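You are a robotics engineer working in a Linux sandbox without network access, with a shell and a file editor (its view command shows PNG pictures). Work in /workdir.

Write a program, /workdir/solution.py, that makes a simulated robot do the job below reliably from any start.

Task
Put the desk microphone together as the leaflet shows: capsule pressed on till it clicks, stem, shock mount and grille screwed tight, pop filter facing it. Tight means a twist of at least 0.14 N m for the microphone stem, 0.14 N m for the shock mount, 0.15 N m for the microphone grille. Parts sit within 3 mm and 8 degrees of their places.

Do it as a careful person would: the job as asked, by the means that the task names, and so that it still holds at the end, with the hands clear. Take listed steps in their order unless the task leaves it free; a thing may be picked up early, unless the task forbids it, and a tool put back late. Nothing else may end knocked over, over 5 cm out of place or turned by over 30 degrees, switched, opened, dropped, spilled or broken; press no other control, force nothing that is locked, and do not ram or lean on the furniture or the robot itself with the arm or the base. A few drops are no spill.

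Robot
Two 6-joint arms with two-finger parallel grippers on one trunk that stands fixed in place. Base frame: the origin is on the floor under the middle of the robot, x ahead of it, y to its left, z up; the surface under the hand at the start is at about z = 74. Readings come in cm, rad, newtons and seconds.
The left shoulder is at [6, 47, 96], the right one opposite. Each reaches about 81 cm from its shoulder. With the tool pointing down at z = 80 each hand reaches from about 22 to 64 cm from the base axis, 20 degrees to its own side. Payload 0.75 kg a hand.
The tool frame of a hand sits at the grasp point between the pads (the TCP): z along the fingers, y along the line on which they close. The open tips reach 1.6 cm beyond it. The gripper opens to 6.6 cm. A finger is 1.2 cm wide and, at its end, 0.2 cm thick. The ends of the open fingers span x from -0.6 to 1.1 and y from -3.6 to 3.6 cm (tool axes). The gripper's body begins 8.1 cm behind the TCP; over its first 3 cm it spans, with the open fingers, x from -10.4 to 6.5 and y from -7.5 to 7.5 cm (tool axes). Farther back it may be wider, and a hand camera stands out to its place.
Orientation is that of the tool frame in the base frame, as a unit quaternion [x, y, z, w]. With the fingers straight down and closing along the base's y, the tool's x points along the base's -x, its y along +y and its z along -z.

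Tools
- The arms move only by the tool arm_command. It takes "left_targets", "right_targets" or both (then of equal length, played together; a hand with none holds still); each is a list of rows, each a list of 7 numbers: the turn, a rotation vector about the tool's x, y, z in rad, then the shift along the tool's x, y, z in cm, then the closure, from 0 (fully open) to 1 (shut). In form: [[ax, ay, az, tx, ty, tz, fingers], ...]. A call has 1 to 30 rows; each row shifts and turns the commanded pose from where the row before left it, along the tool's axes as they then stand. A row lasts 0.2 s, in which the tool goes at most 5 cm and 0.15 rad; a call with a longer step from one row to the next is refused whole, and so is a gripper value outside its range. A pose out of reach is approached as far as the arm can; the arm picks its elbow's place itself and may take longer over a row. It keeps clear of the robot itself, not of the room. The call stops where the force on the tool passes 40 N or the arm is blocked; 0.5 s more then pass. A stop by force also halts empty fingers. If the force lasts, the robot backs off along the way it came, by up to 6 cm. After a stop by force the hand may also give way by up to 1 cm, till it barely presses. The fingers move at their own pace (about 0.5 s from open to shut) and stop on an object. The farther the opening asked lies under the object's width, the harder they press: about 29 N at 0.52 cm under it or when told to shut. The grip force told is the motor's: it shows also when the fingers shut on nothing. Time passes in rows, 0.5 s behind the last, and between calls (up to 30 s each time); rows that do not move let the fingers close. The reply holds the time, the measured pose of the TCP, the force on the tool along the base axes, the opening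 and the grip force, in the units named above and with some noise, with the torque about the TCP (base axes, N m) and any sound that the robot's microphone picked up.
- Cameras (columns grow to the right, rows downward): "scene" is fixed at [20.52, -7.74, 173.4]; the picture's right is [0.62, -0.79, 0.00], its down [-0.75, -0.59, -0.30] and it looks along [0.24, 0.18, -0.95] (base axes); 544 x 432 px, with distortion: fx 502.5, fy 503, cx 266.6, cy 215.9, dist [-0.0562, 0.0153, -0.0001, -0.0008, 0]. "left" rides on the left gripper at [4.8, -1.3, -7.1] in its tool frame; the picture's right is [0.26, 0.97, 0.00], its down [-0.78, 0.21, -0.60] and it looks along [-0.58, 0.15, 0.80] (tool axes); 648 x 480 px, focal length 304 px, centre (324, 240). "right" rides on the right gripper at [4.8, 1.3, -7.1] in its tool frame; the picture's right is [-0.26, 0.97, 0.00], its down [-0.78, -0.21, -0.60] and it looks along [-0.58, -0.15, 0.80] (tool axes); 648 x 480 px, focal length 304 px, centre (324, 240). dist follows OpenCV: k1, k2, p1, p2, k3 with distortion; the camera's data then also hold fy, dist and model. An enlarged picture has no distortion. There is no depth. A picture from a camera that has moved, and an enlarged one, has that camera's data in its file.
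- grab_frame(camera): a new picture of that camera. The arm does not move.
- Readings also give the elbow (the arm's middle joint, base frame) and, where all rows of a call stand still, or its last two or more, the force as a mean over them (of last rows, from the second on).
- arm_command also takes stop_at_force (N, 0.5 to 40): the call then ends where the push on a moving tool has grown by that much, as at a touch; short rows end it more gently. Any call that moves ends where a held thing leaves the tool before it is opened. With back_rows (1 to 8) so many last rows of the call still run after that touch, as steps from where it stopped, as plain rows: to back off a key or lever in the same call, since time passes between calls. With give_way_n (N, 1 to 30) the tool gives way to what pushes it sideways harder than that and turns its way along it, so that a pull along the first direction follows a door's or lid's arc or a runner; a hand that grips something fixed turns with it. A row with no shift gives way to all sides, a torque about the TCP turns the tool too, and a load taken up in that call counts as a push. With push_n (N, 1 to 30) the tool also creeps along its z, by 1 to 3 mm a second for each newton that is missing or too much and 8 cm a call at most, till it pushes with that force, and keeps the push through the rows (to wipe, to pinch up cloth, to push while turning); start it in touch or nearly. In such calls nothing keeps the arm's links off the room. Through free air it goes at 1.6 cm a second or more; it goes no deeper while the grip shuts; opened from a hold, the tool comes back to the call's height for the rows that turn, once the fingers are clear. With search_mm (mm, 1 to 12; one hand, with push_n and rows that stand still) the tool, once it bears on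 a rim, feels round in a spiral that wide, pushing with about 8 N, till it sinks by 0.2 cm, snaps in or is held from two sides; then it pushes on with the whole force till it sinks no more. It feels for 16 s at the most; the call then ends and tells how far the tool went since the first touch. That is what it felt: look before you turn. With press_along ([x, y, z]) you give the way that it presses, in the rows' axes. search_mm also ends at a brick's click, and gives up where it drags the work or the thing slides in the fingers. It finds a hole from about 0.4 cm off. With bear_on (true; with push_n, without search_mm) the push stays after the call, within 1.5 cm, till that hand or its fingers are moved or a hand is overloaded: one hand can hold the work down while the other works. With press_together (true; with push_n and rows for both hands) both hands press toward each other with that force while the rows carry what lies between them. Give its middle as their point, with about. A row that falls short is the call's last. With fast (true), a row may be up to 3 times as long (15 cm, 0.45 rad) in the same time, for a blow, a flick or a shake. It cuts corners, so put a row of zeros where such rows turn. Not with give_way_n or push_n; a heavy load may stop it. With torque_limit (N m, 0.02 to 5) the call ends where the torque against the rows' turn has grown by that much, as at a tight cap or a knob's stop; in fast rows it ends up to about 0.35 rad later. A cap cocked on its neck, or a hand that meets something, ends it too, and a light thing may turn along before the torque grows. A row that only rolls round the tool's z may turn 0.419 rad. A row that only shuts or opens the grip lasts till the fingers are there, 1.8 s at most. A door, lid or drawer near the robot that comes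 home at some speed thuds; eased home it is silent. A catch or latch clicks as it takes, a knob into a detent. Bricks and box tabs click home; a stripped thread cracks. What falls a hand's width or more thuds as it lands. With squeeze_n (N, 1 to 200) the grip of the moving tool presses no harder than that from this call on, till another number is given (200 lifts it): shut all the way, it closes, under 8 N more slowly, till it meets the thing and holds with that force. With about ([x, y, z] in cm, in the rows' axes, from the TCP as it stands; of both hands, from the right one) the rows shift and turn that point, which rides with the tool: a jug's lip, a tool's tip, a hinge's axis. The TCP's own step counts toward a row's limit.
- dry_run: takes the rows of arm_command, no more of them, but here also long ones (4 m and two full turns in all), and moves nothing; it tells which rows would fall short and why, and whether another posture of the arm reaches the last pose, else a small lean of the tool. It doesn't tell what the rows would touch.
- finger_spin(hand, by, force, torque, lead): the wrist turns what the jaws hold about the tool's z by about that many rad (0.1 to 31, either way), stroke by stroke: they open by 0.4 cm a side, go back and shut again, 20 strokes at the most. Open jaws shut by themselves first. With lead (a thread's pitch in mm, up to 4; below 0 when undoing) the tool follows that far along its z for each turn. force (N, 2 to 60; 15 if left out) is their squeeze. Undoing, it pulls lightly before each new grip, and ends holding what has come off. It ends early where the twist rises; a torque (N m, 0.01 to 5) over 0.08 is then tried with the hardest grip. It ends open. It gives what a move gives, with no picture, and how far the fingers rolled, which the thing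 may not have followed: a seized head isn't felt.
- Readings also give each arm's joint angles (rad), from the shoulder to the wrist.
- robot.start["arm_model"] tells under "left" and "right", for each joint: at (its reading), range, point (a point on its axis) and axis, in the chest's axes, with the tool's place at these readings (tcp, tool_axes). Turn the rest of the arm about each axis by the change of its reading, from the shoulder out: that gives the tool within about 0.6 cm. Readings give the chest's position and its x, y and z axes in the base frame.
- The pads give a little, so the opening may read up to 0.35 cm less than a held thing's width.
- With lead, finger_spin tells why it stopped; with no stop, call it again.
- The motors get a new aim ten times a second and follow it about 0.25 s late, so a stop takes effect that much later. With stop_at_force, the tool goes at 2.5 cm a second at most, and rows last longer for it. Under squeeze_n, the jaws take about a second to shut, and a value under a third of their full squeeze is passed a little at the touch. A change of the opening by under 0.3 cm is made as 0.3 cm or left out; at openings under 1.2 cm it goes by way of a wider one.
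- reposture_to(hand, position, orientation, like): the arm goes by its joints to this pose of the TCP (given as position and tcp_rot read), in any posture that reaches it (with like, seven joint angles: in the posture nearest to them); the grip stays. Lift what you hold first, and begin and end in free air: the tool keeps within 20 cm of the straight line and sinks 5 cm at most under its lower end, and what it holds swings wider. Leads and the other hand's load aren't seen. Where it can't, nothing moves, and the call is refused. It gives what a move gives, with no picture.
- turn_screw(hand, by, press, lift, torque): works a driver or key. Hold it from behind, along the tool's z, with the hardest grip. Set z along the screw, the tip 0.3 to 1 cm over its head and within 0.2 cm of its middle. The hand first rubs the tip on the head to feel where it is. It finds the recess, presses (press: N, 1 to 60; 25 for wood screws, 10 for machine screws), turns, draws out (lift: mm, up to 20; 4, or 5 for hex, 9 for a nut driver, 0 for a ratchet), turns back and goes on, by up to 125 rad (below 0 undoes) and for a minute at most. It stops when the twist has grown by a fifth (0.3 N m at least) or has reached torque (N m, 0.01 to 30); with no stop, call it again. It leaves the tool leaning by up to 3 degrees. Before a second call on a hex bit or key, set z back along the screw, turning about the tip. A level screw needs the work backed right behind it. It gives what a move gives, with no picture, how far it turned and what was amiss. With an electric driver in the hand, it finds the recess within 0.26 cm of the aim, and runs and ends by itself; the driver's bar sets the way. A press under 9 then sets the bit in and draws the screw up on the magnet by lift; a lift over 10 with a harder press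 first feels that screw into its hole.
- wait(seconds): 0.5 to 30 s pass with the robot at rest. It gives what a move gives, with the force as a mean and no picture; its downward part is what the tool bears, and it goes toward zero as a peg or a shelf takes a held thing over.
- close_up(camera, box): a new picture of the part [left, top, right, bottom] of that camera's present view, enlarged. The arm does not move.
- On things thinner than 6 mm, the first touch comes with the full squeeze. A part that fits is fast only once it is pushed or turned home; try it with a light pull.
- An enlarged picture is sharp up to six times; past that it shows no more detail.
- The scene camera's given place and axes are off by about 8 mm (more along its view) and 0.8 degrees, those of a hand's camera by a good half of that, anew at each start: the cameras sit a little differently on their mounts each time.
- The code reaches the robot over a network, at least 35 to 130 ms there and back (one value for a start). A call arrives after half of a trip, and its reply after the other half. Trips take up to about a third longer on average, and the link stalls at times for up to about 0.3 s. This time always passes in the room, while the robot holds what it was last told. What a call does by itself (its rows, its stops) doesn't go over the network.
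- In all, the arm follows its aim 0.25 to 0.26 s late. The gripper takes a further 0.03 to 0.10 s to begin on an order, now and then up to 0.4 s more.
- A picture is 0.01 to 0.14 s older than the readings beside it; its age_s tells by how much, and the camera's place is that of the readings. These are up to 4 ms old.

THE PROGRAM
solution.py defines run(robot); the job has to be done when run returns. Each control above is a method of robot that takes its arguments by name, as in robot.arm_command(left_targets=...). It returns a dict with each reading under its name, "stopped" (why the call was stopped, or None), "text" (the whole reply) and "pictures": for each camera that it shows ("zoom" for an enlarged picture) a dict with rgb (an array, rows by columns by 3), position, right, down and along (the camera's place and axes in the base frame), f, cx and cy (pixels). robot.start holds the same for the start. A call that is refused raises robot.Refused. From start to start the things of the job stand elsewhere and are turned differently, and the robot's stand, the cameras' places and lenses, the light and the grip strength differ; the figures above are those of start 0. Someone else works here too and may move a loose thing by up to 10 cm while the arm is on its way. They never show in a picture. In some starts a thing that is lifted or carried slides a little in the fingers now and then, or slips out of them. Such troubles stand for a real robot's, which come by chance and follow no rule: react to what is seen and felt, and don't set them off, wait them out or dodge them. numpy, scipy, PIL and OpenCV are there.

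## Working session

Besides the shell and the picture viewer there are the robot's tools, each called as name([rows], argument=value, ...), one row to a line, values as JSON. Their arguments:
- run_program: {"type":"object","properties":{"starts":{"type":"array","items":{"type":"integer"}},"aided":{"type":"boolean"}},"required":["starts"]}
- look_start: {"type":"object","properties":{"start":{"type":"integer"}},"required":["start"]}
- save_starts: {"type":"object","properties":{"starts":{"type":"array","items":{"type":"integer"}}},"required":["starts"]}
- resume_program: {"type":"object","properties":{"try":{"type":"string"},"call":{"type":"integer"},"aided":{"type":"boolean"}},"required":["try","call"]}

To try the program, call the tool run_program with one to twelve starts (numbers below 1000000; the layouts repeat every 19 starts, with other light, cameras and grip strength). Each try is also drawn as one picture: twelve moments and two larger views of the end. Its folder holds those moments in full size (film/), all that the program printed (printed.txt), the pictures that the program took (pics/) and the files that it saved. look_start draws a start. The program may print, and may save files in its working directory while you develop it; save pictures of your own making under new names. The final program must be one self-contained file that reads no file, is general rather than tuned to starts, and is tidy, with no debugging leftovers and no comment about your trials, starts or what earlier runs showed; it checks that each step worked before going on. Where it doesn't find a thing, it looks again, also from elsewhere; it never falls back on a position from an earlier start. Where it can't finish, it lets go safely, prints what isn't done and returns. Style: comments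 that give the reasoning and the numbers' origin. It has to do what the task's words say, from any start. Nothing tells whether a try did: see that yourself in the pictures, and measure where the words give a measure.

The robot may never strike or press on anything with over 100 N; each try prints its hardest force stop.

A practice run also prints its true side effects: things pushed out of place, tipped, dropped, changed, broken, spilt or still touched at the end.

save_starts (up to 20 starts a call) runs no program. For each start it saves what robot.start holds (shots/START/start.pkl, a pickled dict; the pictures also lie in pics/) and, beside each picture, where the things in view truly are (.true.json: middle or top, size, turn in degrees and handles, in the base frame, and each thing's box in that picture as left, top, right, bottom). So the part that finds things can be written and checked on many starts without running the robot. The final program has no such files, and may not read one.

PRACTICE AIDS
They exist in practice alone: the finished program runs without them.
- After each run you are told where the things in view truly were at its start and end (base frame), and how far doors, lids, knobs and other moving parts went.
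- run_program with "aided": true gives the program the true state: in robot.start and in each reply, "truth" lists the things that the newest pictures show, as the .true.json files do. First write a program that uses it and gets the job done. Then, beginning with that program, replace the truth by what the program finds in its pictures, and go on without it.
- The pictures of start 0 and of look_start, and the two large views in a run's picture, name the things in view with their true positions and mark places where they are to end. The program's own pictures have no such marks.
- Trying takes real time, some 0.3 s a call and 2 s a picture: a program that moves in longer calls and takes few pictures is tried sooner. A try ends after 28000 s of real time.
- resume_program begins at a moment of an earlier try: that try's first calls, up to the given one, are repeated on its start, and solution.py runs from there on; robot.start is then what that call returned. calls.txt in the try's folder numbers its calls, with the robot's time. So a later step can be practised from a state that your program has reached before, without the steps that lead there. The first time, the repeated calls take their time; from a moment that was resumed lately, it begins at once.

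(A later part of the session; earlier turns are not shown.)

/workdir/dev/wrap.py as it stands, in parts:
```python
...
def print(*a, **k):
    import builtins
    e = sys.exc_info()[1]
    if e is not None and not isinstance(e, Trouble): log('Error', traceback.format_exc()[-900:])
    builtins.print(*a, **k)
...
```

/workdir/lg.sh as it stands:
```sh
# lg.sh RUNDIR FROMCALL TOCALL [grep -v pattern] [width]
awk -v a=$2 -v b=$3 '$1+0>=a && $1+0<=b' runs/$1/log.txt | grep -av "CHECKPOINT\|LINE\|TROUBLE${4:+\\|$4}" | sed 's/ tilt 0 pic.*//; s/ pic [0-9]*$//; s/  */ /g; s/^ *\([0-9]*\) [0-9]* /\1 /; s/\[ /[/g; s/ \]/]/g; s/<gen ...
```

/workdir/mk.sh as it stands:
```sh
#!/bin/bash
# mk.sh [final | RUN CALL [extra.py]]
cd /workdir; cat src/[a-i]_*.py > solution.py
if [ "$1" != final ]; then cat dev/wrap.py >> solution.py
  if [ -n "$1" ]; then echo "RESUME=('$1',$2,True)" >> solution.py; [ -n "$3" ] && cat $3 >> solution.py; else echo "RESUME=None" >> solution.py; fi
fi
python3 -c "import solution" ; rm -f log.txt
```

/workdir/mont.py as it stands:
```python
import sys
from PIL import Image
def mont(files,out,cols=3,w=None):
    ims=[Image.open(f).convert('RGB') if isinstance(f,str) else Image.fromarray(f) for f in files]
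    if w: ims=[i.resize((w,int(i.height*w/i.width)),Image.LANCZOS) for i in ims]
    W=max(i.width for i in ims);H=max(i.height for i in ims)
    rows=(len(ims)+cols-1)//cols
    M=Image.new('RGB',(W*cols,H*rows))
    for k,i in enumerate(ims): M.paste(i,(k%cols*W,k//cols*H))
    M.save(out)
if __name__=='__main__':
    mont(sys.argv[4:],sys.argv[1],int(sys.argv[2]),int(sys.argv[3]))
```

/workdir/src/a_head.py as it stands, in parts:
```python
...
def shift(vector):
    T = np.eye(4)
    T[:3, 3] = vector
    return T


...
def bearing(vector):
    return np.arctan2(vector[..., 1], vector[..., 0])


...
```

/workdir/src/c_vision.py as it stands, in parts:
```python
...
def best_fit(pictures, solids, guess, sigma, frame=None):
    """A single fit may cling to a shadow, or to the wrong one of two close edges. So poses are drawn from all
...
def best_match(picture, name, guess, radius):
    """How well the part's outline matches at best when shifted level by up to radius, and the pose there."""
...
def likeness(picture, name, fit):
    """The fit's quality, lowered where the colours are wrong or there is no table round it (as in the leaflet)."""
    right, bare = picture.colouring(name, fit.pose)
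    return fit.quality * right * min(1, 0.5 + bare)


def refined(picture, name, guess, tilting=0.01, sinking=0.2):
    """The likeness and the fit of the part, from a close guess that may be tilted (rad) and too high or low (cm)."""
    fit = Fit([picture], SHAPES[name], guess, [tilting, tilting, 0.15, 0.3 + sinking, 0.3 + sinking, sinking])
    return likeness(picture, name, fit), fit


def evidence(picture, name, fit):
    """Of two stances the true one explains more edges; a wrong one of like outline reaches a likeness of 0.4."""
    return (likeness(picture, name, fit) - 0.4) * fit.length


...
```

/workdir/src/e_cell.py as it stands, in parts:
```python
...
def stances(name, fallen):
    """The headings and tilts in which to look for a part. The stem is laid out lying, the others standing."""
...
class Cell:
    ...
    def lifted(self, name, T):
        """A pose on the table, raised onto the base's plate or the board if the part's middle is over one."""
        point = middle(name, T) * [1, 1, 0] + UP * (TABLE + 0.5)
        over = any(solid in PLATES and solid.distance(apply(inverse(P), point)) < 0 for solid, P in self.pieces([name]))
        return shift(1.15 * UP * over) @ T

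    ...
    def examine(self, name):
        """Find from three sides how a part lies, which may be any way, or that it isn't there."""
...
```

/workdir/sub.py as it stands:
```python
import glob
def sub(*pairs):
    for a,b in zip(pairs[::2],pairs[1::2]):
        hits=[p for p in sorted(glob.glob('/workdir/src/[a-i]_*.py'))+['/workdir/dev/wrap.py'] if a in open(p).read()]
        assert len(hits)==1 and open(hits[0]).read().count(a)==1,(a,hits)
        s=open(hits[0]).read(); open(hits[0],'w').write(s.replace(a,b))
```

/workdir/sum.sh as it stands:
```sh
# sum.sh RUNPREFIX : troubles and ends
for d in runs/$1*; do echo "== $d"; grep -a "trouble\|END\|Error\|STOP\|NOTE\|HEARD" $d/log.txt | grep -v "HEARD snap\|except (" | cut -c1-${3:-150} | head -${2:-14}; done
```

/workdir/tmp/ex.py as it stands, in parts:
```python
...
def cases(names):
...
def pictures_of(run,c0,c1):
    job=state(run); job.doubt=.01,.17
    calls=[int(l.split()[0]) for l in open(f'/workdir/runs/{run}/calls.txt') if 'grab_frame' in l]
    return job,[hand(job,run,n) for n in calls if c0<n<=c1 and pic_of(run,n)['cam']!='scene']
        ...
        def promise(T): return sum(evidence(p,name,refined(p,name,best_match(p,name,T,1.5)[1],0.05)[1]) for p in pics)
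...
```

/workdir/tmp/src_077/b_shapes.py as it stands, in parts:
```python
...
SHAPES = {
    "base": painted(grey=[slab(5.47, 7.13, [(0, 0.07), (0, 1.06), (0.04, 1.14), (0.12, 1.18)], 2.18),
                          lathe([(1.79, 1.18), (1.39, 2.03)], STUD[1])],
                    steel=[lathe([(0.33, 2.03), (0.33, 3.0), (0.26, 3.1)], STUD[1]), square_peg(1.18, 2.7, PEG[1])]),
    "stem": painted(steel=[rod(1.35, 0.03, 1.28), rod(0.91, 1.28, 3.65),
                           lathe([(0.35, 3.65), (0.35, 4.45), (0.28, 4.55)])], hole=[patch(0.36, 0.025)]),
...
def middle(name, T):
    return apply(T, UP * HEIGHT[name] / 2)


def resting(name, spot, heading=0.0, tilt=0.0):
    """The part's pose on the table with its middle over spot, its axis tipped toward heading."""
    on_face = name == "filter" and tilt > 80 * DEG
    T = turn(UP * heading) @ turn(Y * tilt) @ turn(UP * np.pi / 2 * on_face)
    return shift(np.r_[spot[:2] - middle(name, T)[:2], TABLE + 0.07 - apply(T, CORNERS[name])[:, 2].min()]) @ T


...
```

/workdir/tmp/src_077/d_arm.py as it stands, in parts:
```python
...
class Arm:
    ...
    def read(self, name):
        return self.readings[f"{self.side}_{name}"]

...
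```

```bash
cd /workdir; export OMP_NUM_THREADS=1 OPENBLAS_NUM_THREADS=1; grep -n "evidence(" src/*.py; python3 - <<'E'
from sub import sub
sub('''def evidence(picture, name, fit):
    """Of two stances the true one explains more edges; a wrong one of like outline reaches a likeness of 0.4."""
    return (likeness(picture, name, fit) - 0.4) * fit.length
''','''def evidence(picture, name, fit, chance):
    """Of two stances the true one explains more edges than chance does."""
    return (likeness(picture, name, fit) - chance) * fit.length
''',
'''        def promise(T):
            return sum(evidence(picture, name, refined(picture, name, best_match(picture, name, T, 1.5)[1], 0.05)[1])
                       for picture in pictures)

        def best(known, guesses):
            fits = [best_fit(pictures, SHAPES[name], T, [0.1, 0.1, 0.15, 0.5, 0.5, 0.4], shift(middle(name, T)))
                    for T in [known] + sorted(guesses, key=promise)[-4:]]
            return max(fits, key=lambda fit: sum(evidence(picture, name, fit) for picture in pictures)).pose

        pose = best(guess, [self.lifted(name, resting(name, place, *stance)) for stance in stances(name, True)])
''','''        def promise(T):  # any stance at all has a likeness of about 0.2
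            fits = [refined(picture, name, best_match(picture, name, T, 1.5)[1], 0.05)[1] for picture in pictures]
            return sum(evidence(picture, name, fit, 0.2) for picture, fit in zip(pictures, fits))

        def best(known, guesses):  # and a wrong one that shares the true one's silhouette reaches 0.4
            fits = [best_fit(pictures, SHAPES[name], T, [0.1, 0.1, 0.15, 0.5, 0.5, 0.4], shift(middle(name, T)))
                    for T in known + sorted(guesses, key=promise)[-4:]]
            return max(fits, key=lambda fit: sum(evidence(picture, name, fit, 0.4) for picture in pictures)).pose

        guesses = [self.lifted(name, resting(name, place, *stance)) for stance in stances(name, True)]
        pose = best([guess, guesses[0]], guesses[1:])  # upright is the commonest, and has the shortest outline
''',
'''            pose = best(pose, [pose @''','''            pose = best([pose], [pose @''')
E
cat > tmp/ex2.py <<'E'
sys_argv=__import__('sys').argv[:]; __import__('sys').argv[1:]=[]
exec(open('/workdir/tmp/ex.py').read())
for k,(run,c0,c1,name,g,tilt,was) in enumerate(cases(sys_argv[2].split(','))):
    if k%2!=int(sys_argv[1]): continue
    job,pics=pictures_of(run,c0,c1); job.convincing=.4; job.use=lambda a:0
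    it=iter(pics); job.view=lambda *a,**k:[p for p in [next(it,None)] if p]
    job.poses={'board':job.poses['board'],name:resting(name,g,0,np.pi/2)}; job.refuted=[]
    job.examine(name); T=job.poses.get(name); ok=T is not None
    if not ok and not job.refuted: continue
    T=T if ok else job.refuted[-1][1]
    now=round(np.degrees(np.arccos(np.clip(T[2,2],-1,1))))
    print('BAD' if abs(now-tilt)>15 or not ok else 'ok ',run,c1,name,'true',tilt,'was',was,'now',now,round(np.degrees(bearing(T[:3,2]))),ok,np.round([refined(p,name,T)[0] for p in pics],2),flush=True)
E
N=grille,post,capsule; (timeout 570 python3 tmp/ex2.py 0 $N > tmp/ez0.txt 2>&1 & timeout 570 python3 tmp/ex2.py 1 $N > tmp/ez1.txt 2>&1; wait); cat tmp/ez[01].txt | grep -c "^ok"; cat tmp/ez[01].txt | grep -v "^ok"; grep -h "grille true 0" tmp/ez[01].txt
```

```text
src/c_vision.py:267:def evidence(picture, name, fit):
src/e_cell.py:244:            return sum(evidence(picture, name, refined(picture, name, best_match(picture, name, T, 1.5)[1], 0.05)[1])
src/e_cell.py:250:            return max(fits, key=lambda fit: sum(evidence(picture, name, fit) for picture in pictures)).pose
76
BAD 075_start55 1280 post true 77.0 was 71 now 98 180 True [0.4  0.29 0.39]
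ok  075_start58 1060 grille true 0.0 was 3 now 2 55 True [0.67 0.6  0.73]
ok  075_start58 1408 grille true 0.0 was 3 now 3 64 True [0.65 0.66 0.72]
ok  076_start63 746 grille true 0.0 was 83 now 3 -5 True [0.63 0.68 0.76]
ok  071_start53 2137 grille true 0.0 was 2 now 2 -35 True [0.78 0.79 0.75]
ok  075_start58 1237 grille true 0.0 was 2 now 3 96 True [0.72 0.7  0.74]
ok  075_start58 1587 grille true 0.0 was 2 now 2 22 True [0.63 0.62 0.81]
ok  075_start58 2308 grille true 0.0 was 1 now 2 -38 True [0.71 0.61 0.55]
ok  076_start63 787 grille true 0.0 was 2 now 2 79 True [0.66 0.67 0.7 ]
ok  077_start70 829 grille true 0 was 176 now 2 25 True [0.62 0.69 0.66]
```

```bash
cd /workdir; export OMP_NUM_THREADS=1 OPENBLAS_NUM_THREADS=1; grep -a "examine post\|stance post" runs/075_start55/log.txt | cut -c1-130; N=filter; (timeout 570 python3 tmp/ex2.py 0 $N > tmp/ez0.txt 2>&1 & timeout 570 python3 tmp/ex2.py 1 $N > tmp/ez1.txt 2>&1; wait); cat tmp/ez[01].txt | grep -c "^ok"; cat tmp/ez[01].txt | grep -v "^ok"
```

```text
1104  1632    examine post [ 67.05 -12.5   75.  ]
1110  1644    stance post 93 [ 2.7   0.59 -2.15] ([64.5, -13.0, 77.4], -95.0, 77)
1188  1759    examine post [ 67.21 -12.41  75.25]
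1194  1766    stance post 77 [ 2.31  0.82 -2.36] ([64.5, -13.0, 77.4], -95.0, 77)
1231  1834    examine post [ 66.8  -12.18  75.04]
1237  1840    stance post 74 [ 2.1   0.55 -2.1 ] ([64.5, -13.0, 77.4], -95.0, 77)
1274  1911    examine post [ 66.58 -12.45  75.3 ]
1280  1917    stance post 71 [ 1.75  0.53 -1.55] ([64.5, -13.0, 77.4], -95.0, 77)
1317  1987    examine post [ 66.24 -12.46  75.84]
1323  1993    stance post 75 [ 1.31  0.32 -1.1 ] ([64.5, -13.0, 77.4], -95.0, 77)
1360  2061    examine post [ 65.8  -12.68  76.3 ]
1366  2068    stance post 77 [ 0.57  0.06 -0.07] ([64.5, -13.0, 77.4], -95.0, 77)
54
```

```bash
cd /workdir; awk 'length>120 {print FILENAME": "FNR": "length}' src/*.py; cp -r src tmp/src_078; ./mk.sh; df -h /workdir | tail -1
```

```text
/dev/vda        252G   19G   63G  24% /
```

run_program(starts=[73,74,75,76,77,78], aided=false)

```text
start 73: the program ran to its end; ended at 1696 s after 1108 calls; force stops 0; side effects: none; picture: runs/078_start73/film.png
truly, at the start (base frame, cm): microphone base middle [56.7, -6.1, 75.6], turned -89.0 degrees; microphone body middle [53.8, 4.4, 78.6], turned 175.0 degrees; foam windshield middle [42.1, -14.7, 76.8], turned 96.0 degrees; pop filter post middle [55.3, -24.3, 81.0], turned -84.0 degrees; pop filter middle [56.2, -32.7, 80.2], turned -84.0 degrees; microphone stem middle [61.6, 11.4, 75.2], turned 9.0 degrees; shock mount middle [30.6, 4.3, 76.2], turned -175.0 degrees; microphone capsule middle [63.7, -15.1, 74.9], turned 162.0 degrees; microphone grille middle [45.1, -31.8, 76.2], turned 22.0 degrees; peg board middle [55.8, -29.2, 75.2], turned -84.0 degrees; red sign letter middle [42.5, 21.0, 77.6], turned -98.0 degrees; pink sign letter middle [43.0, 30.5, 77.6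], turned -75.0 degrees
truly, at the end (base frame, cm): microphone base middle [43.3, -12.8, 75.6], turned -109.0 degrees; microphone body middle [44.8, -13.3, 86.1], turned -161.0 degrees; foam windshield middle [44.8, -13.3, 92.4], turned 76.0 degrees; pop filter post middle [38.6, -11.2, 81.1], turned -108.0 degrees; pop filter middle [38.6, -11.2, 90.5], turned -109.0 degrees; microphone stem middle [44.8, -13.3, 78.5], turned 103.0 degrees; shock mount middle [44.8, -13.3, 82.1], turned 143.0 degrees; microphone grille middle [44.8, -13.3, 91.6], turned 10.0 degrees; wooden grip middle [48.0, -71.0, 77.7], turned -90.0 degrees; pink sign letter middle [43.0, 30.5, 77.6], turned -75.0 degrees; sign rail middle [53.0, 40.0, 75.5], turned -90.0 degrees; peg board middle [55.8, -29.3, 75.2], turned -84.0 degrees
Looking again: the grille is not where it was expected.

start 74: the program ran to its end; ended at 1636 s after 1123 calls; force stops 0; side effects: none; picture: runs/078_start74/film.png
truly, at the start (base frame, cm): microphone base middle [49.2, 0.1, 75.6], turned 84.0 degrees; microphone body middle [61.3, 12.8, 78.6], turned 47.0 degrees; foam windshield middle [36.4, -21.1, 76.8], turned 99.0 degrees; pop filter post middle [58.5, -12.6, 81.0], turned -89.0 degrees; pop filter middle [58.6, -21.1, 80.2], turned -89.0 degrees; microphone stem middle [35.5, 4.4, 75.2], turned -38.0 degrees; shock mount middle [46.8, 13.0, 76.2], turned 70.0 degrees; microphone capsule middle [31.3, -5.2, 74.9], turned 13.0 degrees; microphone grille middle [41.3, -12.7, 76.2], turned -53.0 degrees; red sign letter middle [42.5, 31.0, 77.6], turned -98.0 degrees; pink sign letter middle [43.0, 40.5, 77.6], turned -75.0 degrees; peg board middle [58.5, -17.6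, 75.2], turned -89.0 degrees
truly, at the end (base frame, cm): microphone base middle [39.3, -7.6, 75.6], turned 99.0 degrees; microphone body middle [37.6, -7.8, 86.1], turned 16.0 degrees; foam windshield middle [37.6, -7.8, 92.4], turned 114.0 degrees; pop filter middle [44.2, -6.8, 90.5], turned -83.0 degrees; microphone stem middle [37.7, -7.8, 78.5], turned -81.0 degrees; shock mount middle [37.7, -7.8, 82.1], turned 48.0 degrees; microphone grille middle [37.6, -7.8, 91.6], turned -44.0 degrees; pink sign letter middle [43.0, 40.5, 77.6], turned -75.0 degrees; purple sign letter middle [42.5, 50.0, 77.6], turned -102.0 degrees; red sign letter middle [42.5, 31.0, 77.6], turned -98.0 degrees; wooden grip middle [48.0, -61.0, 77.7], turned -90.0 degrees; sign rail middle [53.0, 50.0, 75.5], turned -90.0 degrees; grey sign letter middle [63.0, 45.0, 77.6], turned -85.0 degrees

start 75: the program ran to its end; ended at 1664 s after 1088 calls; force stops 0; side effects: none; picture: runs/078_start75/film.png
truly, at the start (base frame, cm): microphone base middle [50.5, -6.4, 75.6], turned -94.0 degrees; microphone body middle [51.1, 5.8, 78.6], turned 170.0 degrees; foam windshield middle [47.0, -22.6, 76.8], turned 16.0 degrees; pop filter post middle [58.9, -22.3, 81.0], turned -103.0 degrees; pop filter middle [57.0, -30.5, 80.2], turned -103.0 degrees; microphone stem middle [61.7, 8.2, 75.2], turned -108.0 degrees; shock mount middle [31.4, -11.3, 76.2], turned -106.0 degrees; microphone capsule middle [48.8, -31.5, 74.9], turned 95.0 degrees; microphone grille middle [33.1, 7.5, 76.2], turned -48.0 degrees; peg board middle [57.8, -27.1, 75.2], turned -103.0 degrees; red sign letter middle [42.5, 21.0, 77.6], turned -98.0 degrees; pink sign letter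 middle [43.0, 30.5, 77.6], turned -75.0 degrees; microphone leaflet middle [74.2, -20.3, 87.3], turned -90.0 degrees
truly, at the end (base frame, cm): microphone base middle [38.9, -10.1, 75.6], turned -106.0 degrees; microphone body middle [40.5, -10.5, 86.1], turned 119.0 degrees; foam windshield middle [40.5, -10.6, 92.4], turned 17.0 degrees; pop filter post middle [34.1, -8.7, 81.1], turned -105.0 degrees; pop filter middle [34.1, -8.8, 90.5], turned -105.0 degrees; microphone stem middle [40.4, -10.5, 78.5], turned 58.0 degrees; shock mount middle [40.4, -10.5, 82.1], turned -125.0 degrees; microphone capsule middle [40.5, -10.5, 90.9], turned 149.0 degrees; microphone grille middle [40.5, -10.5, 91.6], turned -64.0 degrees; orange sign letter middle [43.0, 49.5, 77.6], turned 80.0 degrees; purple sign letter middle [42.5, 40.0, 77.6], turned -102.0 degrees; blue sign letter middle [42.5, 59.0, 77.6], turned -80.0 degrees; pink sign letter middle [43.0, 30.5, 77.6], turned -75.0 degrees; wooden grip middle [48.0, -71.0, 77.7], turned -90.0 degrees; sign rail middle [53.0, 40.0, 75.5], turned -90.0 degrees; red sign letter middle [42.5, 21.0, 77.6], turned -98.0 degrees

start 76: the program ran to its end; ended at 1853 s after 1291 calls; force stops 0; side effects: none; picture: runs/078_start76/film.png
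truly, at the start (base frame, cm): microphone base middle [60.4, 10.2, 75.6], turned -82.0 degrees; microphone body middle [46.9, 16.9, 78.6], turned 103.0 degrees; foam windshield middle [41.1, -3.4, 76.8], turned -8.0 degrees; pop filter post middle [50.5, -8.5, 81.0], turned -59.0 degrees; pop filter middle [54.9, -15.7, 80.2], turned -59.0 degrees; microphone stem middle [42.7, 6.9, 75.2], turned -72.0 degrees; shock mount middle [29.6, 16.3, 76.2], turned -41.0 degrees; microphone capsule middle [48.3, 22.2, 74.9], turned 168.0 degrees; microphone grille middle [59.7, 28.1, 76.2], turned -130.0 degrees; red sign letter middle [42.5, 36.0, 77.6], turned -98.0 degrees; peg board middle [53.1, -12.7, 75.2], turned -59.0 degrees; pink sign letter middle [43.0, 45.5, 77.6], turned -75.0 degrees; green sign letter middle [63.5, 40.0, 77.6], turned 105.0 degrees; purple sign letter middle [42.5, 55.0, 77.6], turned -102.0 degrees; grey sign letter middle [63.0, 50.0, 77.6], turned -85.0 degrees; sign rail middle [53.0, 55.0, 75.5], turned -90.0 degrees
truly, at the end (base frame, cm): microphone base middle [35.3, -2.1, 75.6], turned -140.0 degrees; microphone body middle [36.3, -3.4, 86.1], turned 42.0 degrees; foam windshield middle [36.3, -3.5, 92.4], turned 34.0 degrees; pop filter post middle [32.0, 1.6, 81.1], turned -140.0 degrees; pop filter middle [32.0, 1.6, 90.5], turned -140.0 degrees; shock mount middle [36.3, -3.4, 82.1], turned -21.0 degrees; microphone grille middle [36.3, -3.4, 91.6], turned 154.0 degrees; pink sign letter middle [43.0, 45.5, 77.6], turned -75.0 degrees; red sign letter middle [42.5, 36.0, 77.6], turned -98.0 degrees; purple sign letter middle [42.5, 55.0, 77.6], turned -102.0 degrees; wooden grip middle [48.0, -56.0, 77.7], turned -90.0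 degrees; orange sign letter middle [43.0, 64.5, 77.6], turned 80.0 degrees; sign rail middle [53.0, 55.0, 75.5], turned -90.0 degrees; blue sign letter middle [42.5, 74.0, 77.6], turned -80.0 degrees; grey sign letter middle [63.0, 50.0, 77.6], turned -85.0 degrees
Looking again: the base is not where it was expected.
Looking again: the microphone is not where it was.

start 77: the program ran to its end; ended at 1791 s after 1191 calls; force stops 0; side effects: none; picture: runs/078_start77/film.png
truly, at the start (base frame, cm): microphone base middle [43.3, -3.0, 75.6], turned 86.0 degrees; microphone body middle [62.6, -7.8, 78.6], turned 104.0 degrees; foam windshield middle [41.4, -15.4, 76.8], turned -94.0 degrees; pop filter post middle [52.8, -16.1, 81.0], turned -76.0 degrees; pop filter middle [54.8, -24.4, 80.2], turned -76.0 degrees; microphone stem middle [48.9, 17.6, 75.2], turned 83.0 degrees; shock mount middle [67.9, 20.7, 76.2], turned -75.0 degrees; microphone capsule middle [54.7, -4.5, 74.9], turned -64.0 degrees; microphone grille middle [41.7, 11.9, 76.2], turned -143.0 degrees; red sign letter middle [47.5, 26.0, 77.6], turned -98.0 degrees; pink sign letter middle [48.0, 35.5, 77.6], turned -75.0 degrees; purple sign letter middle [47.5, 45.0, 77.6], turned -102.0 degrees; peg board middle [54.0, -21.0, 75.2], turned -76.0 degrees; green sign letter middle [68.5, 30.0, 77.6], turned 105.0 degrees
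truly, at the end (base frame, cm): microphone base middle [38.1, -10.5, 75.6], turned 124.0 degrees; microphone body middle [36.7, -11.4, 86.1], turned 48.0 degrees; foam windshield middle [36.7, -11.5, 92.4], turned -52.0 degrees; pop filter post middle [42.2, -7.8, 81.1], turned 124.0 degrees; pop filter middle [42.2, -7.7, 90.5], turned -57.0 degrees; shock mount middle [36.7, -11.4, 82.1], turned -136.0 degrees; microphone grille middle [36.7, -11.4, 91.6], turned -157.0 degrees; purple sign letter middle [47.5, 45.0, 77.6], turned -102.0 degrees; orange sign letter middle [48.0, 54.5, 77.6], turned 80.0 degrees; pink sign letter middle [48.0, 35.5, 77.6], turned -75.0 degrees; blue sign letter middle [47.5, 64.0, 77.6], turned -80.0 degrees; red sign letter middle [47.5, 26.0, 77.6], turned -98.0 degrees; sign rail middle [58.0, 45.0, 75.5], turned -90.0 degrees; wooden grip middle [53.0, -66.0, 77.7], turned -90.0 degrees
Looking again: the fingers have missed the stem.
Looking again: the grille is not where it was expected.

start 78: the program ran to its end; ended at 1680 s after 1158 calls; force stops 0; side effects: none; picture: runs/078_start78/film.png
truly, at the start (base frame, cm): microphone base middle [56.8, -1.0, 75.6], turned 101.0 degrees; microphone body middle [41.8, 1.7, 78.6], turned 81.0 degrees; foam windshield middle [43.0, -13.7, 76.8], turned -68.0 degrees; pop filter post middle [57.6, -13.6, 81.0], turned -86.0 degrees; pop filter middle [58.1, -22.1, 80.2], turned -86.0 degrees; microphone stem middle [51.7, 9.2, 75.2], turned 1.0 degrees; shock mount middle [57.2, 16.3, 76.2], turned 77.0 degrees; microphone capsule middle [44.0, 12.7, 74.9], turned 103.0 degrees; microphone grille middle [33.1, 13.0, 76.2], turned 176.0 degrees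; red sign letter middle [42.5, 26.0, 77.6], turned -98.0 degrees; pink sign letter middle [43.0, 35.5, 77.6], turned -75.0 degrees; purple sign letter middle [42.5, 45.0, 77.6], turned -102.0 degrees; green sign letter middle [63.5, 30.0, 77.6], turned 105.0 degrees; sign rail middle [53.0, 45.0, 75.5], turned -90.0 degrees; grey sign letter middle [63.0, 40.0, 77.6], turned -85.0 degrees; peg board middle [57.9, -18.6, 75.2], turned -86.0 degrees
truly, at the end (base frame, cm): microphone base middle [36.3, -7.6, 75.6], turned 105.0 degrees; microphone body middle [34.6, -8.1, 86.1], turned 62.0 degrees; foam windshield middle [34.6, -8.1, 92.4], turned -44.0 degrees; pop filter post middle [41.0, -6.3, 81.1], turned 14.0 degrees; pop filter middle [41.0, -6.4, 90.5], turned -75.0 degrees; shock mount middle [34.7, -8.1, 82.1], turned 25.0 degrees; microphone grille middle [34.6, -8.1, 91.6], turned 159.0 degrees; purple sign letter middle [42.5, 45.0, 77.6], turned -102.0 degrees; orange sign letter middle [43.0, 54.5, 77.6], turned 80.0 degrees; pink sign letter middle [43.0, 35.5, 77.6], turned -75.0 degrees; blue sign letter middle [42.5, 64.0, 77.6], turned -80.0 degrees; wooden grip middle [48.0, -66.0, 77.7], turned -90.0 degrees; red sign letter middle [42.5, 26.0, 77.6], turned -98.0 degrees; sign rail middle [53.0, 45.0, 75.5], turned -90.0 degrees; grey sign letter middle [63.0, 40.0, 77.6], turned -85.0 degrees; yellow sign letter middle [63.5, 50.0, 77.6], turned -78.0 degrees
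```

```bash
cd /workdir; sh sum.sh 078 40 150 | grep -v "held thing left"; for s in 73 74 75 76 77 78; do grep -a "stroke True\|HEARD" runs/078_start$s/log.txt | awk '{printf "%s ", ($3=="HEARD"?$4:$6)}'; echo; done; sh lg.sh 078_start76 200 480 "judge\| best \|insp\|outlook\|measL" 170 | sed 's/ err None tilt None//' | grep -B8 -A8 "trouble" | head -70
```

```text
== runs/078_start73
 725  1112 !! trouble: the grille is not where it was expected
1108  1696 END ['base', 'stem', 'mount', 'body', 'capsule', 'grille', 'foam', 'post', 'filter'] cpu 328 real 1753 mem 515
== runs/078_start74
1123  1636 END ['base', 'stem', 'mount', 'body', 'capsule', 'grille', 'foam', 'post', 'filter'] cpu 308 real 1674 mem 538
== runs/078_start75
1088  1664 END ['base', 'stem', 'mount', 'body', 'capsule', 'grille', 'foam', 'post', 'filter'] cpu 303 real 1604 mem 564
== runs/078_start76
 202   367 !! trouble: the base is not where it was expected
 724  1082 !! trouble: the microphone is not where it was
1291  1853 END ['base', 'stem', 'mount', 'body', 'capsule', 'grille', 'foam', 'post', 'filter'] cpu 347 real 1836 mem 610
== runs/078_start77
 240   440 !! trouble: the fingers have missed the stem
 796  1219 !! trouble: the grille is not where it was expected
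1191  1791 END ['base', 'stem', 'mount', 'body', 'capsule', 'grille', 'foam', 'post', 'filter'] cpu 343 real 1807 mem 557
== runs/078_start78
1158  1680 END ['base', 'stem', 'mount', 'body', 'capsule', 'grille', 'foam', 'post', 'filter'] cpu 307 real 1659 mem 532
0.43 0.43 snap 0.36 
0.38 0.37 snap 0.34 
0.40 0.52 snap 0.43 
0.41 0.50 0.39 snap 0.51 
0.41 0.40 snap 0.38 
0.44 0.47 snap 0.56 
202 find base q0.20 l46 d [0.1 -0. -0.6] [-0.06 0.03 -0.02]
202 !! trouble: the base is not where it was expected
202 let go left None None F [-3.5, 2.5, 0.1]
237 poses grille[61. 29.]:None body[48. 17.]:None mount[30. 17.]:None capsule[49. 23.]:None board[54. -12.]:None post[51. -8.]:None filter[56. -15.]:None foam[44. -20.]:N
237 site [37. -4. 74.1]
237 GRIP body l lean-0 c0.0 at[47.6 17.4 74.1] q[-0.6 0.7 1.3 0. 1.1 0.1]
241 find body q0.70 l57 d [-0.3 -0.1 -0.] [-0.04 0.03 -0.05]
245 find body q0.71 l61 d [0. 0.3 0.] [-0.06 0.06 -0.02]
253 gap 4.11
258 meas body q0.69 l55 d [0.1 0.2 -0.] [0. 0.07 0.06]
```

```bash
cd /workdir; sh lg.sh 078_start77 0 500 "judge\| best \|insp\|outlook\|measL" 170 | sed 's/ err None tilt None//' | grep -B7 -A12 "trouble" | head -50
```

```text
210 find base q0.85 l51 d [0. -0.1 0.1] [0.04 0.03 0.]
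217 gap 0.7
218 let go right None None F [4.1, 5.7, -4.4]
226 sight built q0.93 l53 d [0.1 0.2 37.5] [-0.15 1.09 0.03]
226 GRIP stem r lean20 c0.5 at[32. 10.1 74.2] q[1.1 1. 1. 0. 0.8 -0.1]
229 find stem q0.72 l29 d [0.1 -0.1 -0.] [0.09 -0.18 -0.11]
233 find stem q0.76 l26 d [0.2 0.1 -0.] [0.02 0.01 -0.09]
240 !! trouble: the fingers have missed the stem
240 let go right None None F [0.9, 2.4, -0.2]
276 examine stem [32.1 9.89 76.3]
282 stance stem 1 None None
282 poses base[38. -11.]:None grille[42. 12.]:None body[63. -8.]:None capsule[55. -4.]:None mount[68. 21.]:None board[54. -21.]:None post[53. -16.]:None filter[55. -24.]:
282 GRIP stem l lean29 c1.6 at[32.3 9.9 74.1] q[-1.2 0.8 1.5 0.5 1.2 -2.3]
288 find stem q0.79 l27 d [0.2 -0.1 0.] [-0.22 -0.08 -0.12]
292 find stem q0.79 l28 d [0.3 0. 0.] [-0. 0.06 -0.07]
299 gap 1.77
304 meas stem q0.79 l18 d [-0.1 0.1 -0.] [-0.03 0. 0.01]
304 INSERT stem l lean30 c1.0 at[36.8 -11.6 76.2] q[-1.1 1. 1. -0.1 0.7 0.1]
309 meas stem q0.72 l19 d [0.1 0. -0.] [-0.02 0.05 -0.03]
309 sight built q0.85 l53 d [-0.1 -0. -0.2] [0.03 0.13 -0.09]
```

```bash
cd /workdir; sh lg.sh 078_start76 690 800 "judge\| best \|outlook\|measL" 170 | sed 's/ err None tilt None//' | head -30; sed -n 232,243p runs/078_start77/calls.txt; sed -n 278,287p runs/077_start68/calls.txt; ls runs/078_start77; python3 mont.py tmp/o.png 4 320 runs/078_start76/fits/07[012]*sight*.jpg runs/078_start77/fits/02{29,33}_find*.jpg runs/077_start68/fits/027[48]_find*.jpg
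```

```text
691 close mount [0.15 -0. 1.73]
693 lowered 0.0 of 0.6 F [-2.6, -4.7, 9.2]
695 stroke False end 0.04 roll 2.19 gap 5.55 [36.98 -3.37 83.61] F [-4.0, -4.1, 14.9] []
702 sight built q0.42 l36 d [-0. -0. 0.6] [0.02 0.17 0.06]
702 insp mount q0.83 l49 d [0.2 -0.2 0.] [0.11 -0.08 -0.47]
702 inspL mount q0.83 l49 d [0.5 -0.4 0.] [0.12 -0.06 -0.47]
709 close mount [0.18 -0.08 1.82]
711 lowered -0.01 of 0.6 F [-4.3, -5.9, 11.7]
717 stroke True end 0.50 roll 1.03 gap 5.49 [37.29 -3.01 83.63] F [0.3, -0.8, 0.0] [0.03, 0.18, 0.36, 0.5]
717 let go right None None F [0.3, -0.8, 0.0]
724 sight built q0.29 l38 d [0. -0. -3.7] [-0.15 0.23 -0.03]
724 !! trouble: the microphone is not where it was
724 let go right None None F [0.6, 1.9, -0.8]
761 sight built q0.74 l74 d [0.1 0.1 -0.1] [-0.17 -0.11 -0.06]
761 insp mount q0.74 l60 d [0. 0.1 0.] [-0.06 -0.06 -0.36]
761 inspL mount q0.76 l54 d [-0.1 0.4 0.] [-0.1 -0.09 -0.35]
761 there mount True
761 poses grille[61. 29.]:None board[54. -12.]:None post[51. -8.]:None filter[56. -15.]:None foam[44. -20.]:None body[41. 22.]:None capsule[50. 28.]:None base[36. -2.]:No
764 sight built q0.91 l42 d [-0.1 -0.1 -0.1] [0.15 -0.12 -0.09]
764 insp mount q0.82 l47 d [-0.1 -0.2 0.] [-0. 0. -0.37]
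764 inspL mount q0.83 l48 d [-0. -0.4 0.] [0. 0. -0.37]
768 sight built q0.95 l34 d [-0.2 -0.2 -0.] [-0.01 -0.02 -0.1]
768 insp mount q0.82 l48 d [0. -0.2 -0.] [-0. 0. -0.37]
768 inspL mount q0.81 l47 d [0. -0.2 -0.] [-0. 0. -0.38]
774 close mount [0.26 0.01 1.87]
776 lowered 0.01 of 0.6 F [-5.4, -8.5, 4.5]
782 stroke True end 0.39 roll -2.08 gap 5.51 [36.88 -2.99 83.77] F [-1.8, -2.8, -0.5] [-0.01, 0.09, 0.23, 0.43, 0.39]
782 let go right None None F [-1.8, -2.8, -0.5]
789 sight built q0.97 l43 d [-0. -0.1 -1.6] [0.04 0.07 -0.1]
789 GRIP body l lean20 c0.5 at[41. 21.9 74.] q[-0.7 0.4 2. 0.4 0.6 -1.1]
232 434.2 s arm_command
233 434.3 s grab_frame
234 435.5 s arm_command
235 436.2 s arm_command
236 437.0 s arm_command
237 437.8 s arm_command
238 438.5 s arm_command
239 439.3 s arm_command
240 440.2 s arm_command
241 441.0 s arm_command
242 441.9 s arm_command
243 442.7 s arm_command
278 482.6 s grab_frame
279 483.9 s arm_command
280 484.6 s arm_command
281 485.4 s arm_command
282 486.2 s arm_command
283 486.9 s arm_command
284 487.7 s arm_command
285 488.4 s arm_command
286 489.2 s arm_command
287 490.1 s arm_command
calls.txt
film
film.png
fits
log.txt
pics
printed.txt
solution.py
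state_88.pkl
```

View /workdir/tmp/o.png

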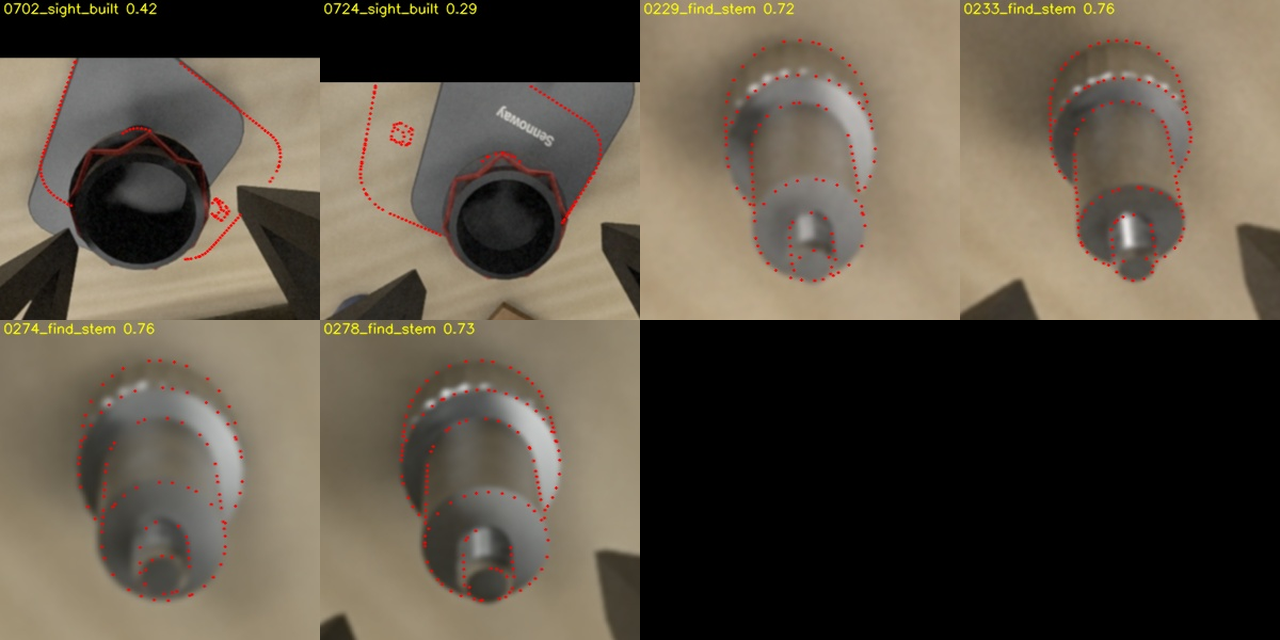

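```bash
cd /workdir; sh lg.sh 078_start76 560 700 "judge\| best \|outlook\|measL\|insp" 170 | sed 's/ err None tilt None//' | tail -32; sed -n 292,301p runs/078_start77/calls.txt; head -c 1500 runs/078_start77/printed.txt
```

```text
566 meas mount q0.83 l51 d [0. -0. 0.] [0.06 -0.02 0.14]
566 INSERT mount l lean10 c0.5 at[37. -3.4 79.8] q[-1. 0.9 0.9 0. 1.2 -0.]
570 meas mount q0.81 l51 d [-0. -0. 0.] [0. -0. -0.]
570 sight built q0.48 l66 d [-0.2 -0.1 0.1] [0.27 0.01 0.07]
572 meas mount q0.81 l51 d [-0. -0. 0.] [0. -0. -0.]
572 sight built q0.45 l64 d [-0.3 0.1 -0.1] [-0.02 0. 0.05]
580 tap [0.41 0.28] at [0.4 0.29 0.07] F [-2.0, 4.3, 3.3]
588 tap [0. 0.] at [0.07 0.06 -0.4] F [0.1, -0.4, 10.5]
592 lowered -0.02 of 0.9 F [-3.4, 4.3, 13.8]
592 let go left mount [37.13 -3.21 80.43] F [-3.4, 4.3, 13.8]
598 sight built q0.36 l49 d [0. -0. 0.4] [0.05 0.04 -0.]
605 sight built q0.50 l46 d [-0. -0. -0.2] [-0.12 -0.01 -0.01]
611 sight built q0.55 l38 d [-0.1 0.1 -0.] [-0.03 -0.01 -0.02]
618 close mount [0.35 -0.05 1.38]
620 lowered -0.02 of 0.6 F [-1.5, -2.1, 10.9]
622 stroke False end 0.04 roll 2.20 gap 5.35 [37.01 -3.58 83.46] F [-1.3, -0.7, 8.2] []
629 sight built q0.52 l37 d [-0. 0. -0.5] [-0.17 -0.04 -0.21]
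636 close mount [0.41 0.01 1.31]
638 lowered -0.02 of 0.6 F [-4.6, -6.7, 6.7]
640 stroke False end 0.05 roll 2.21 gap 5.47 [36.96 -3.66 83.2] F [-5.7, -7.5, 12.1] []
647 sight built q0.55 l39 d [-0. 0. 0.1] [0.03 0.07 -0.2]
654 close mount [0.39 -0.02 1.26]
657 lowered -0.2 of 0.6 F [-4.4, -6.9, 8.3]
659 stroke False end 0.01 roll 2.21 gap 5.26 [36.96 -3.62 82.95] F [-4.0, -6.6, 7.2] []
666 sight built q0.50 l36 d [0. 0.1 0.1] [0.07 -0.1 -0.06]
673 close mount [0.26 -0.05 1.64]
675 lowered -0.03 of 0.6 F [-3.3, -3.1, 5.9]
677 stroke False end 0.04 roll 2.20 gap 5.67 [36.89 -3.48 83.6] F [-2.0, -2.8, 5.4] []
684 sight built q0.56 l43 d [0. -0.1 -0.] [0.03 0.02 -0.06]
691 close mount [0.15 -0. 1.73]
693 lowered 0.0 of 0.6 F [-2.6, -4.7, 9.2]
695 stroke False end 0.04 roll 2.19 gap 5.55 [36.98 -3.37 83.61] F [-4.0, -4.1, 14.9] []
292 537.1 s grab_frame
293 538.4 s arm_command
294 539.2 s arm_command
295 539.9 s arm_command
296 540.7 s arm_command
297 541.5 s arm_command
298 542.2 s arm_command
299 543.2 s arm_command
300 543.9 s arm_command
301 544.7 s arm_command
Looking again: the fingers have missed the stem.
Looking again: the grille is not where it was expected.
```

```bash
cd /workdir; sh lg.sh 078_start76 237 570 "judge\| best \|outlook\|measL\|insp\|meas\|tap" 130 | sed 's/ err None tilt None//' | grep "sight\|GRIP\|stroke\|base" | tail -32; ls runs/078_start76/fits/*sight* | sed -n 1,22p | xargs -n1 basename | tr '\n' ' '; python3 mont.py tmp/o.png 6 213 $(ls runs/078_start76/fits/*sight*.jpg | head -18)
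```

```text
237 GRIP body l lean-0 c0.0 at[47.6 17.4 74.1] q[-0.6 0.7 1.3 0. 1.1 0.1]
275 GRIP stem l lean0 c0.0 at[41. 13.1 74.2] q[-0.8 0.7 1.4 0. 1. -0.4]
310 GRIP capsule l lean-0 c1.7 at[49.2 22.8 74.] q[-0.5 0.8 1.4 -0. 1. 0.2]
345 GRIP base l lean20 c0.7 at[60. 19. 74.1] q[-0.4 1. 0.9 -0.2 0.9 0.6]
348 find base q0.90 l50 d [-0.1 0.1 -0.1] [-0.09 0.14 -0.1]
352 find base q0.84 l55 d [-0. -0.1 0.2] [0. -0.03 -0.]
369 sight built q0.57 l65 d [-0.1 0.1 38.1] [0.41 -0.98 0.1]
369 GRIP stem l lean10 c0.5 at[38.2 15.9 74.] q[-0.8 0.6 1.7 0.2 0.8 -1.4]
392 sight built q0.52 l57 d [-0.2 -0. 0.] [-0.01 0.02 0.1]
394 sight built q0.45 l46 d [-0.1 0.1 0.1] [-0.01 -0.04 0.11]
417 sight built q0.52 l53 d [-0.2 -0. -0.] [-0. 0. 0.08]
424 sight built q0.50 l56 d [0. 0.1 -0.2] [-0.09 -0.03 -0.06]
429 sight built q0.52 l54 d [-0.2 0.3 -0.] [-0.04 -0.01 -0.08]
440 stroke False end 0.05 roll 2.20 gap 2.62 [36.94 -3.69 78.12] F [-3.3, -5.3, 9.4] []
447 sight built q0.47 l53 d [-0.1 0. -0.1] [0.03 -0.03 -0.12]
458 stroke False end 0.06 roll 2.20 gap 2.44 [36.89 -3.62 78.12] F [-2.8, -3.8, 9.8] []
465 sight built q0.50 l56 d [-0.1 0.1 0.1] [0. 0. -0.06]
474 stroke False end -0.01 roll 2.20 gap 2.61 [36.85 -3.62 78.06] F [-0.3, 1.3, 11.7] []
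481 sight built q0.54 l57 d [-0. 0.1 -0.3] [-0.03 -0.01 -0.1]
492 stroke False end 0.03 roll 2.20 gap 2.43 [36.95 -3.39 78.02] F [-3.5, -3.8, 9.9] []
499 sight built q0.45 l53 d [-0.1 0.1 0.4] [0.13 0.1 -0.16]
510 stroke False end 0.01 roll 2.19 gap 2.62 [37. -3.56 78.04] F [-1.5, -1.4, 13.3] []
517 sight built q0.53 l53 d [-0. 0.3 -0.1] [-0.02 -0.04 -0.09]
536 stroke True end 0.41 roll 1.34 gap 2.44 [36.96 -3.37 78.11] F [0.4, 0.1, 1.5] [-0.02, 0.13, 0.24, 0.24, 0.27, 0.28, 0.26, 0.32
543 sight built q0.52 l56 d [-0.1 -0.2 -0.] [-0.17 0.02 -0.12]
543 GRIP mount l lean10 c0.2 at[30.4 17. 74.1] q[-0.8 0.4 2.1 -0.2 0.5 0.7]
570 sight built q0.48 l66 d [-0.2 -0.1 0.1] [0.27 0.01 0.07]
0369_sight_built.jpg 0369_sight_built.pkl 0392_sight_built.jpg 0392_sight_built.pkl 0394_sight_built.jpg 0394_sight_built.pkl 0417_sight_built.jpg 0417_sight_built.pkl 0424_sight_built.jpg 0424_sight_built.pkl 0429_sight_built.jpg 0429_sight_built.pkl 0447_sight_built.jpg 0447_sight_built.pkl 0465_sight_built.jpg 0465_sight_built.pkl 0481_sight_built.jpg 0481_sight_built.pkl 0499_sight_built.jpg 0499_sight_built.pkl 0517_sight_built.jpg 0517_sight_built.pkl 
```

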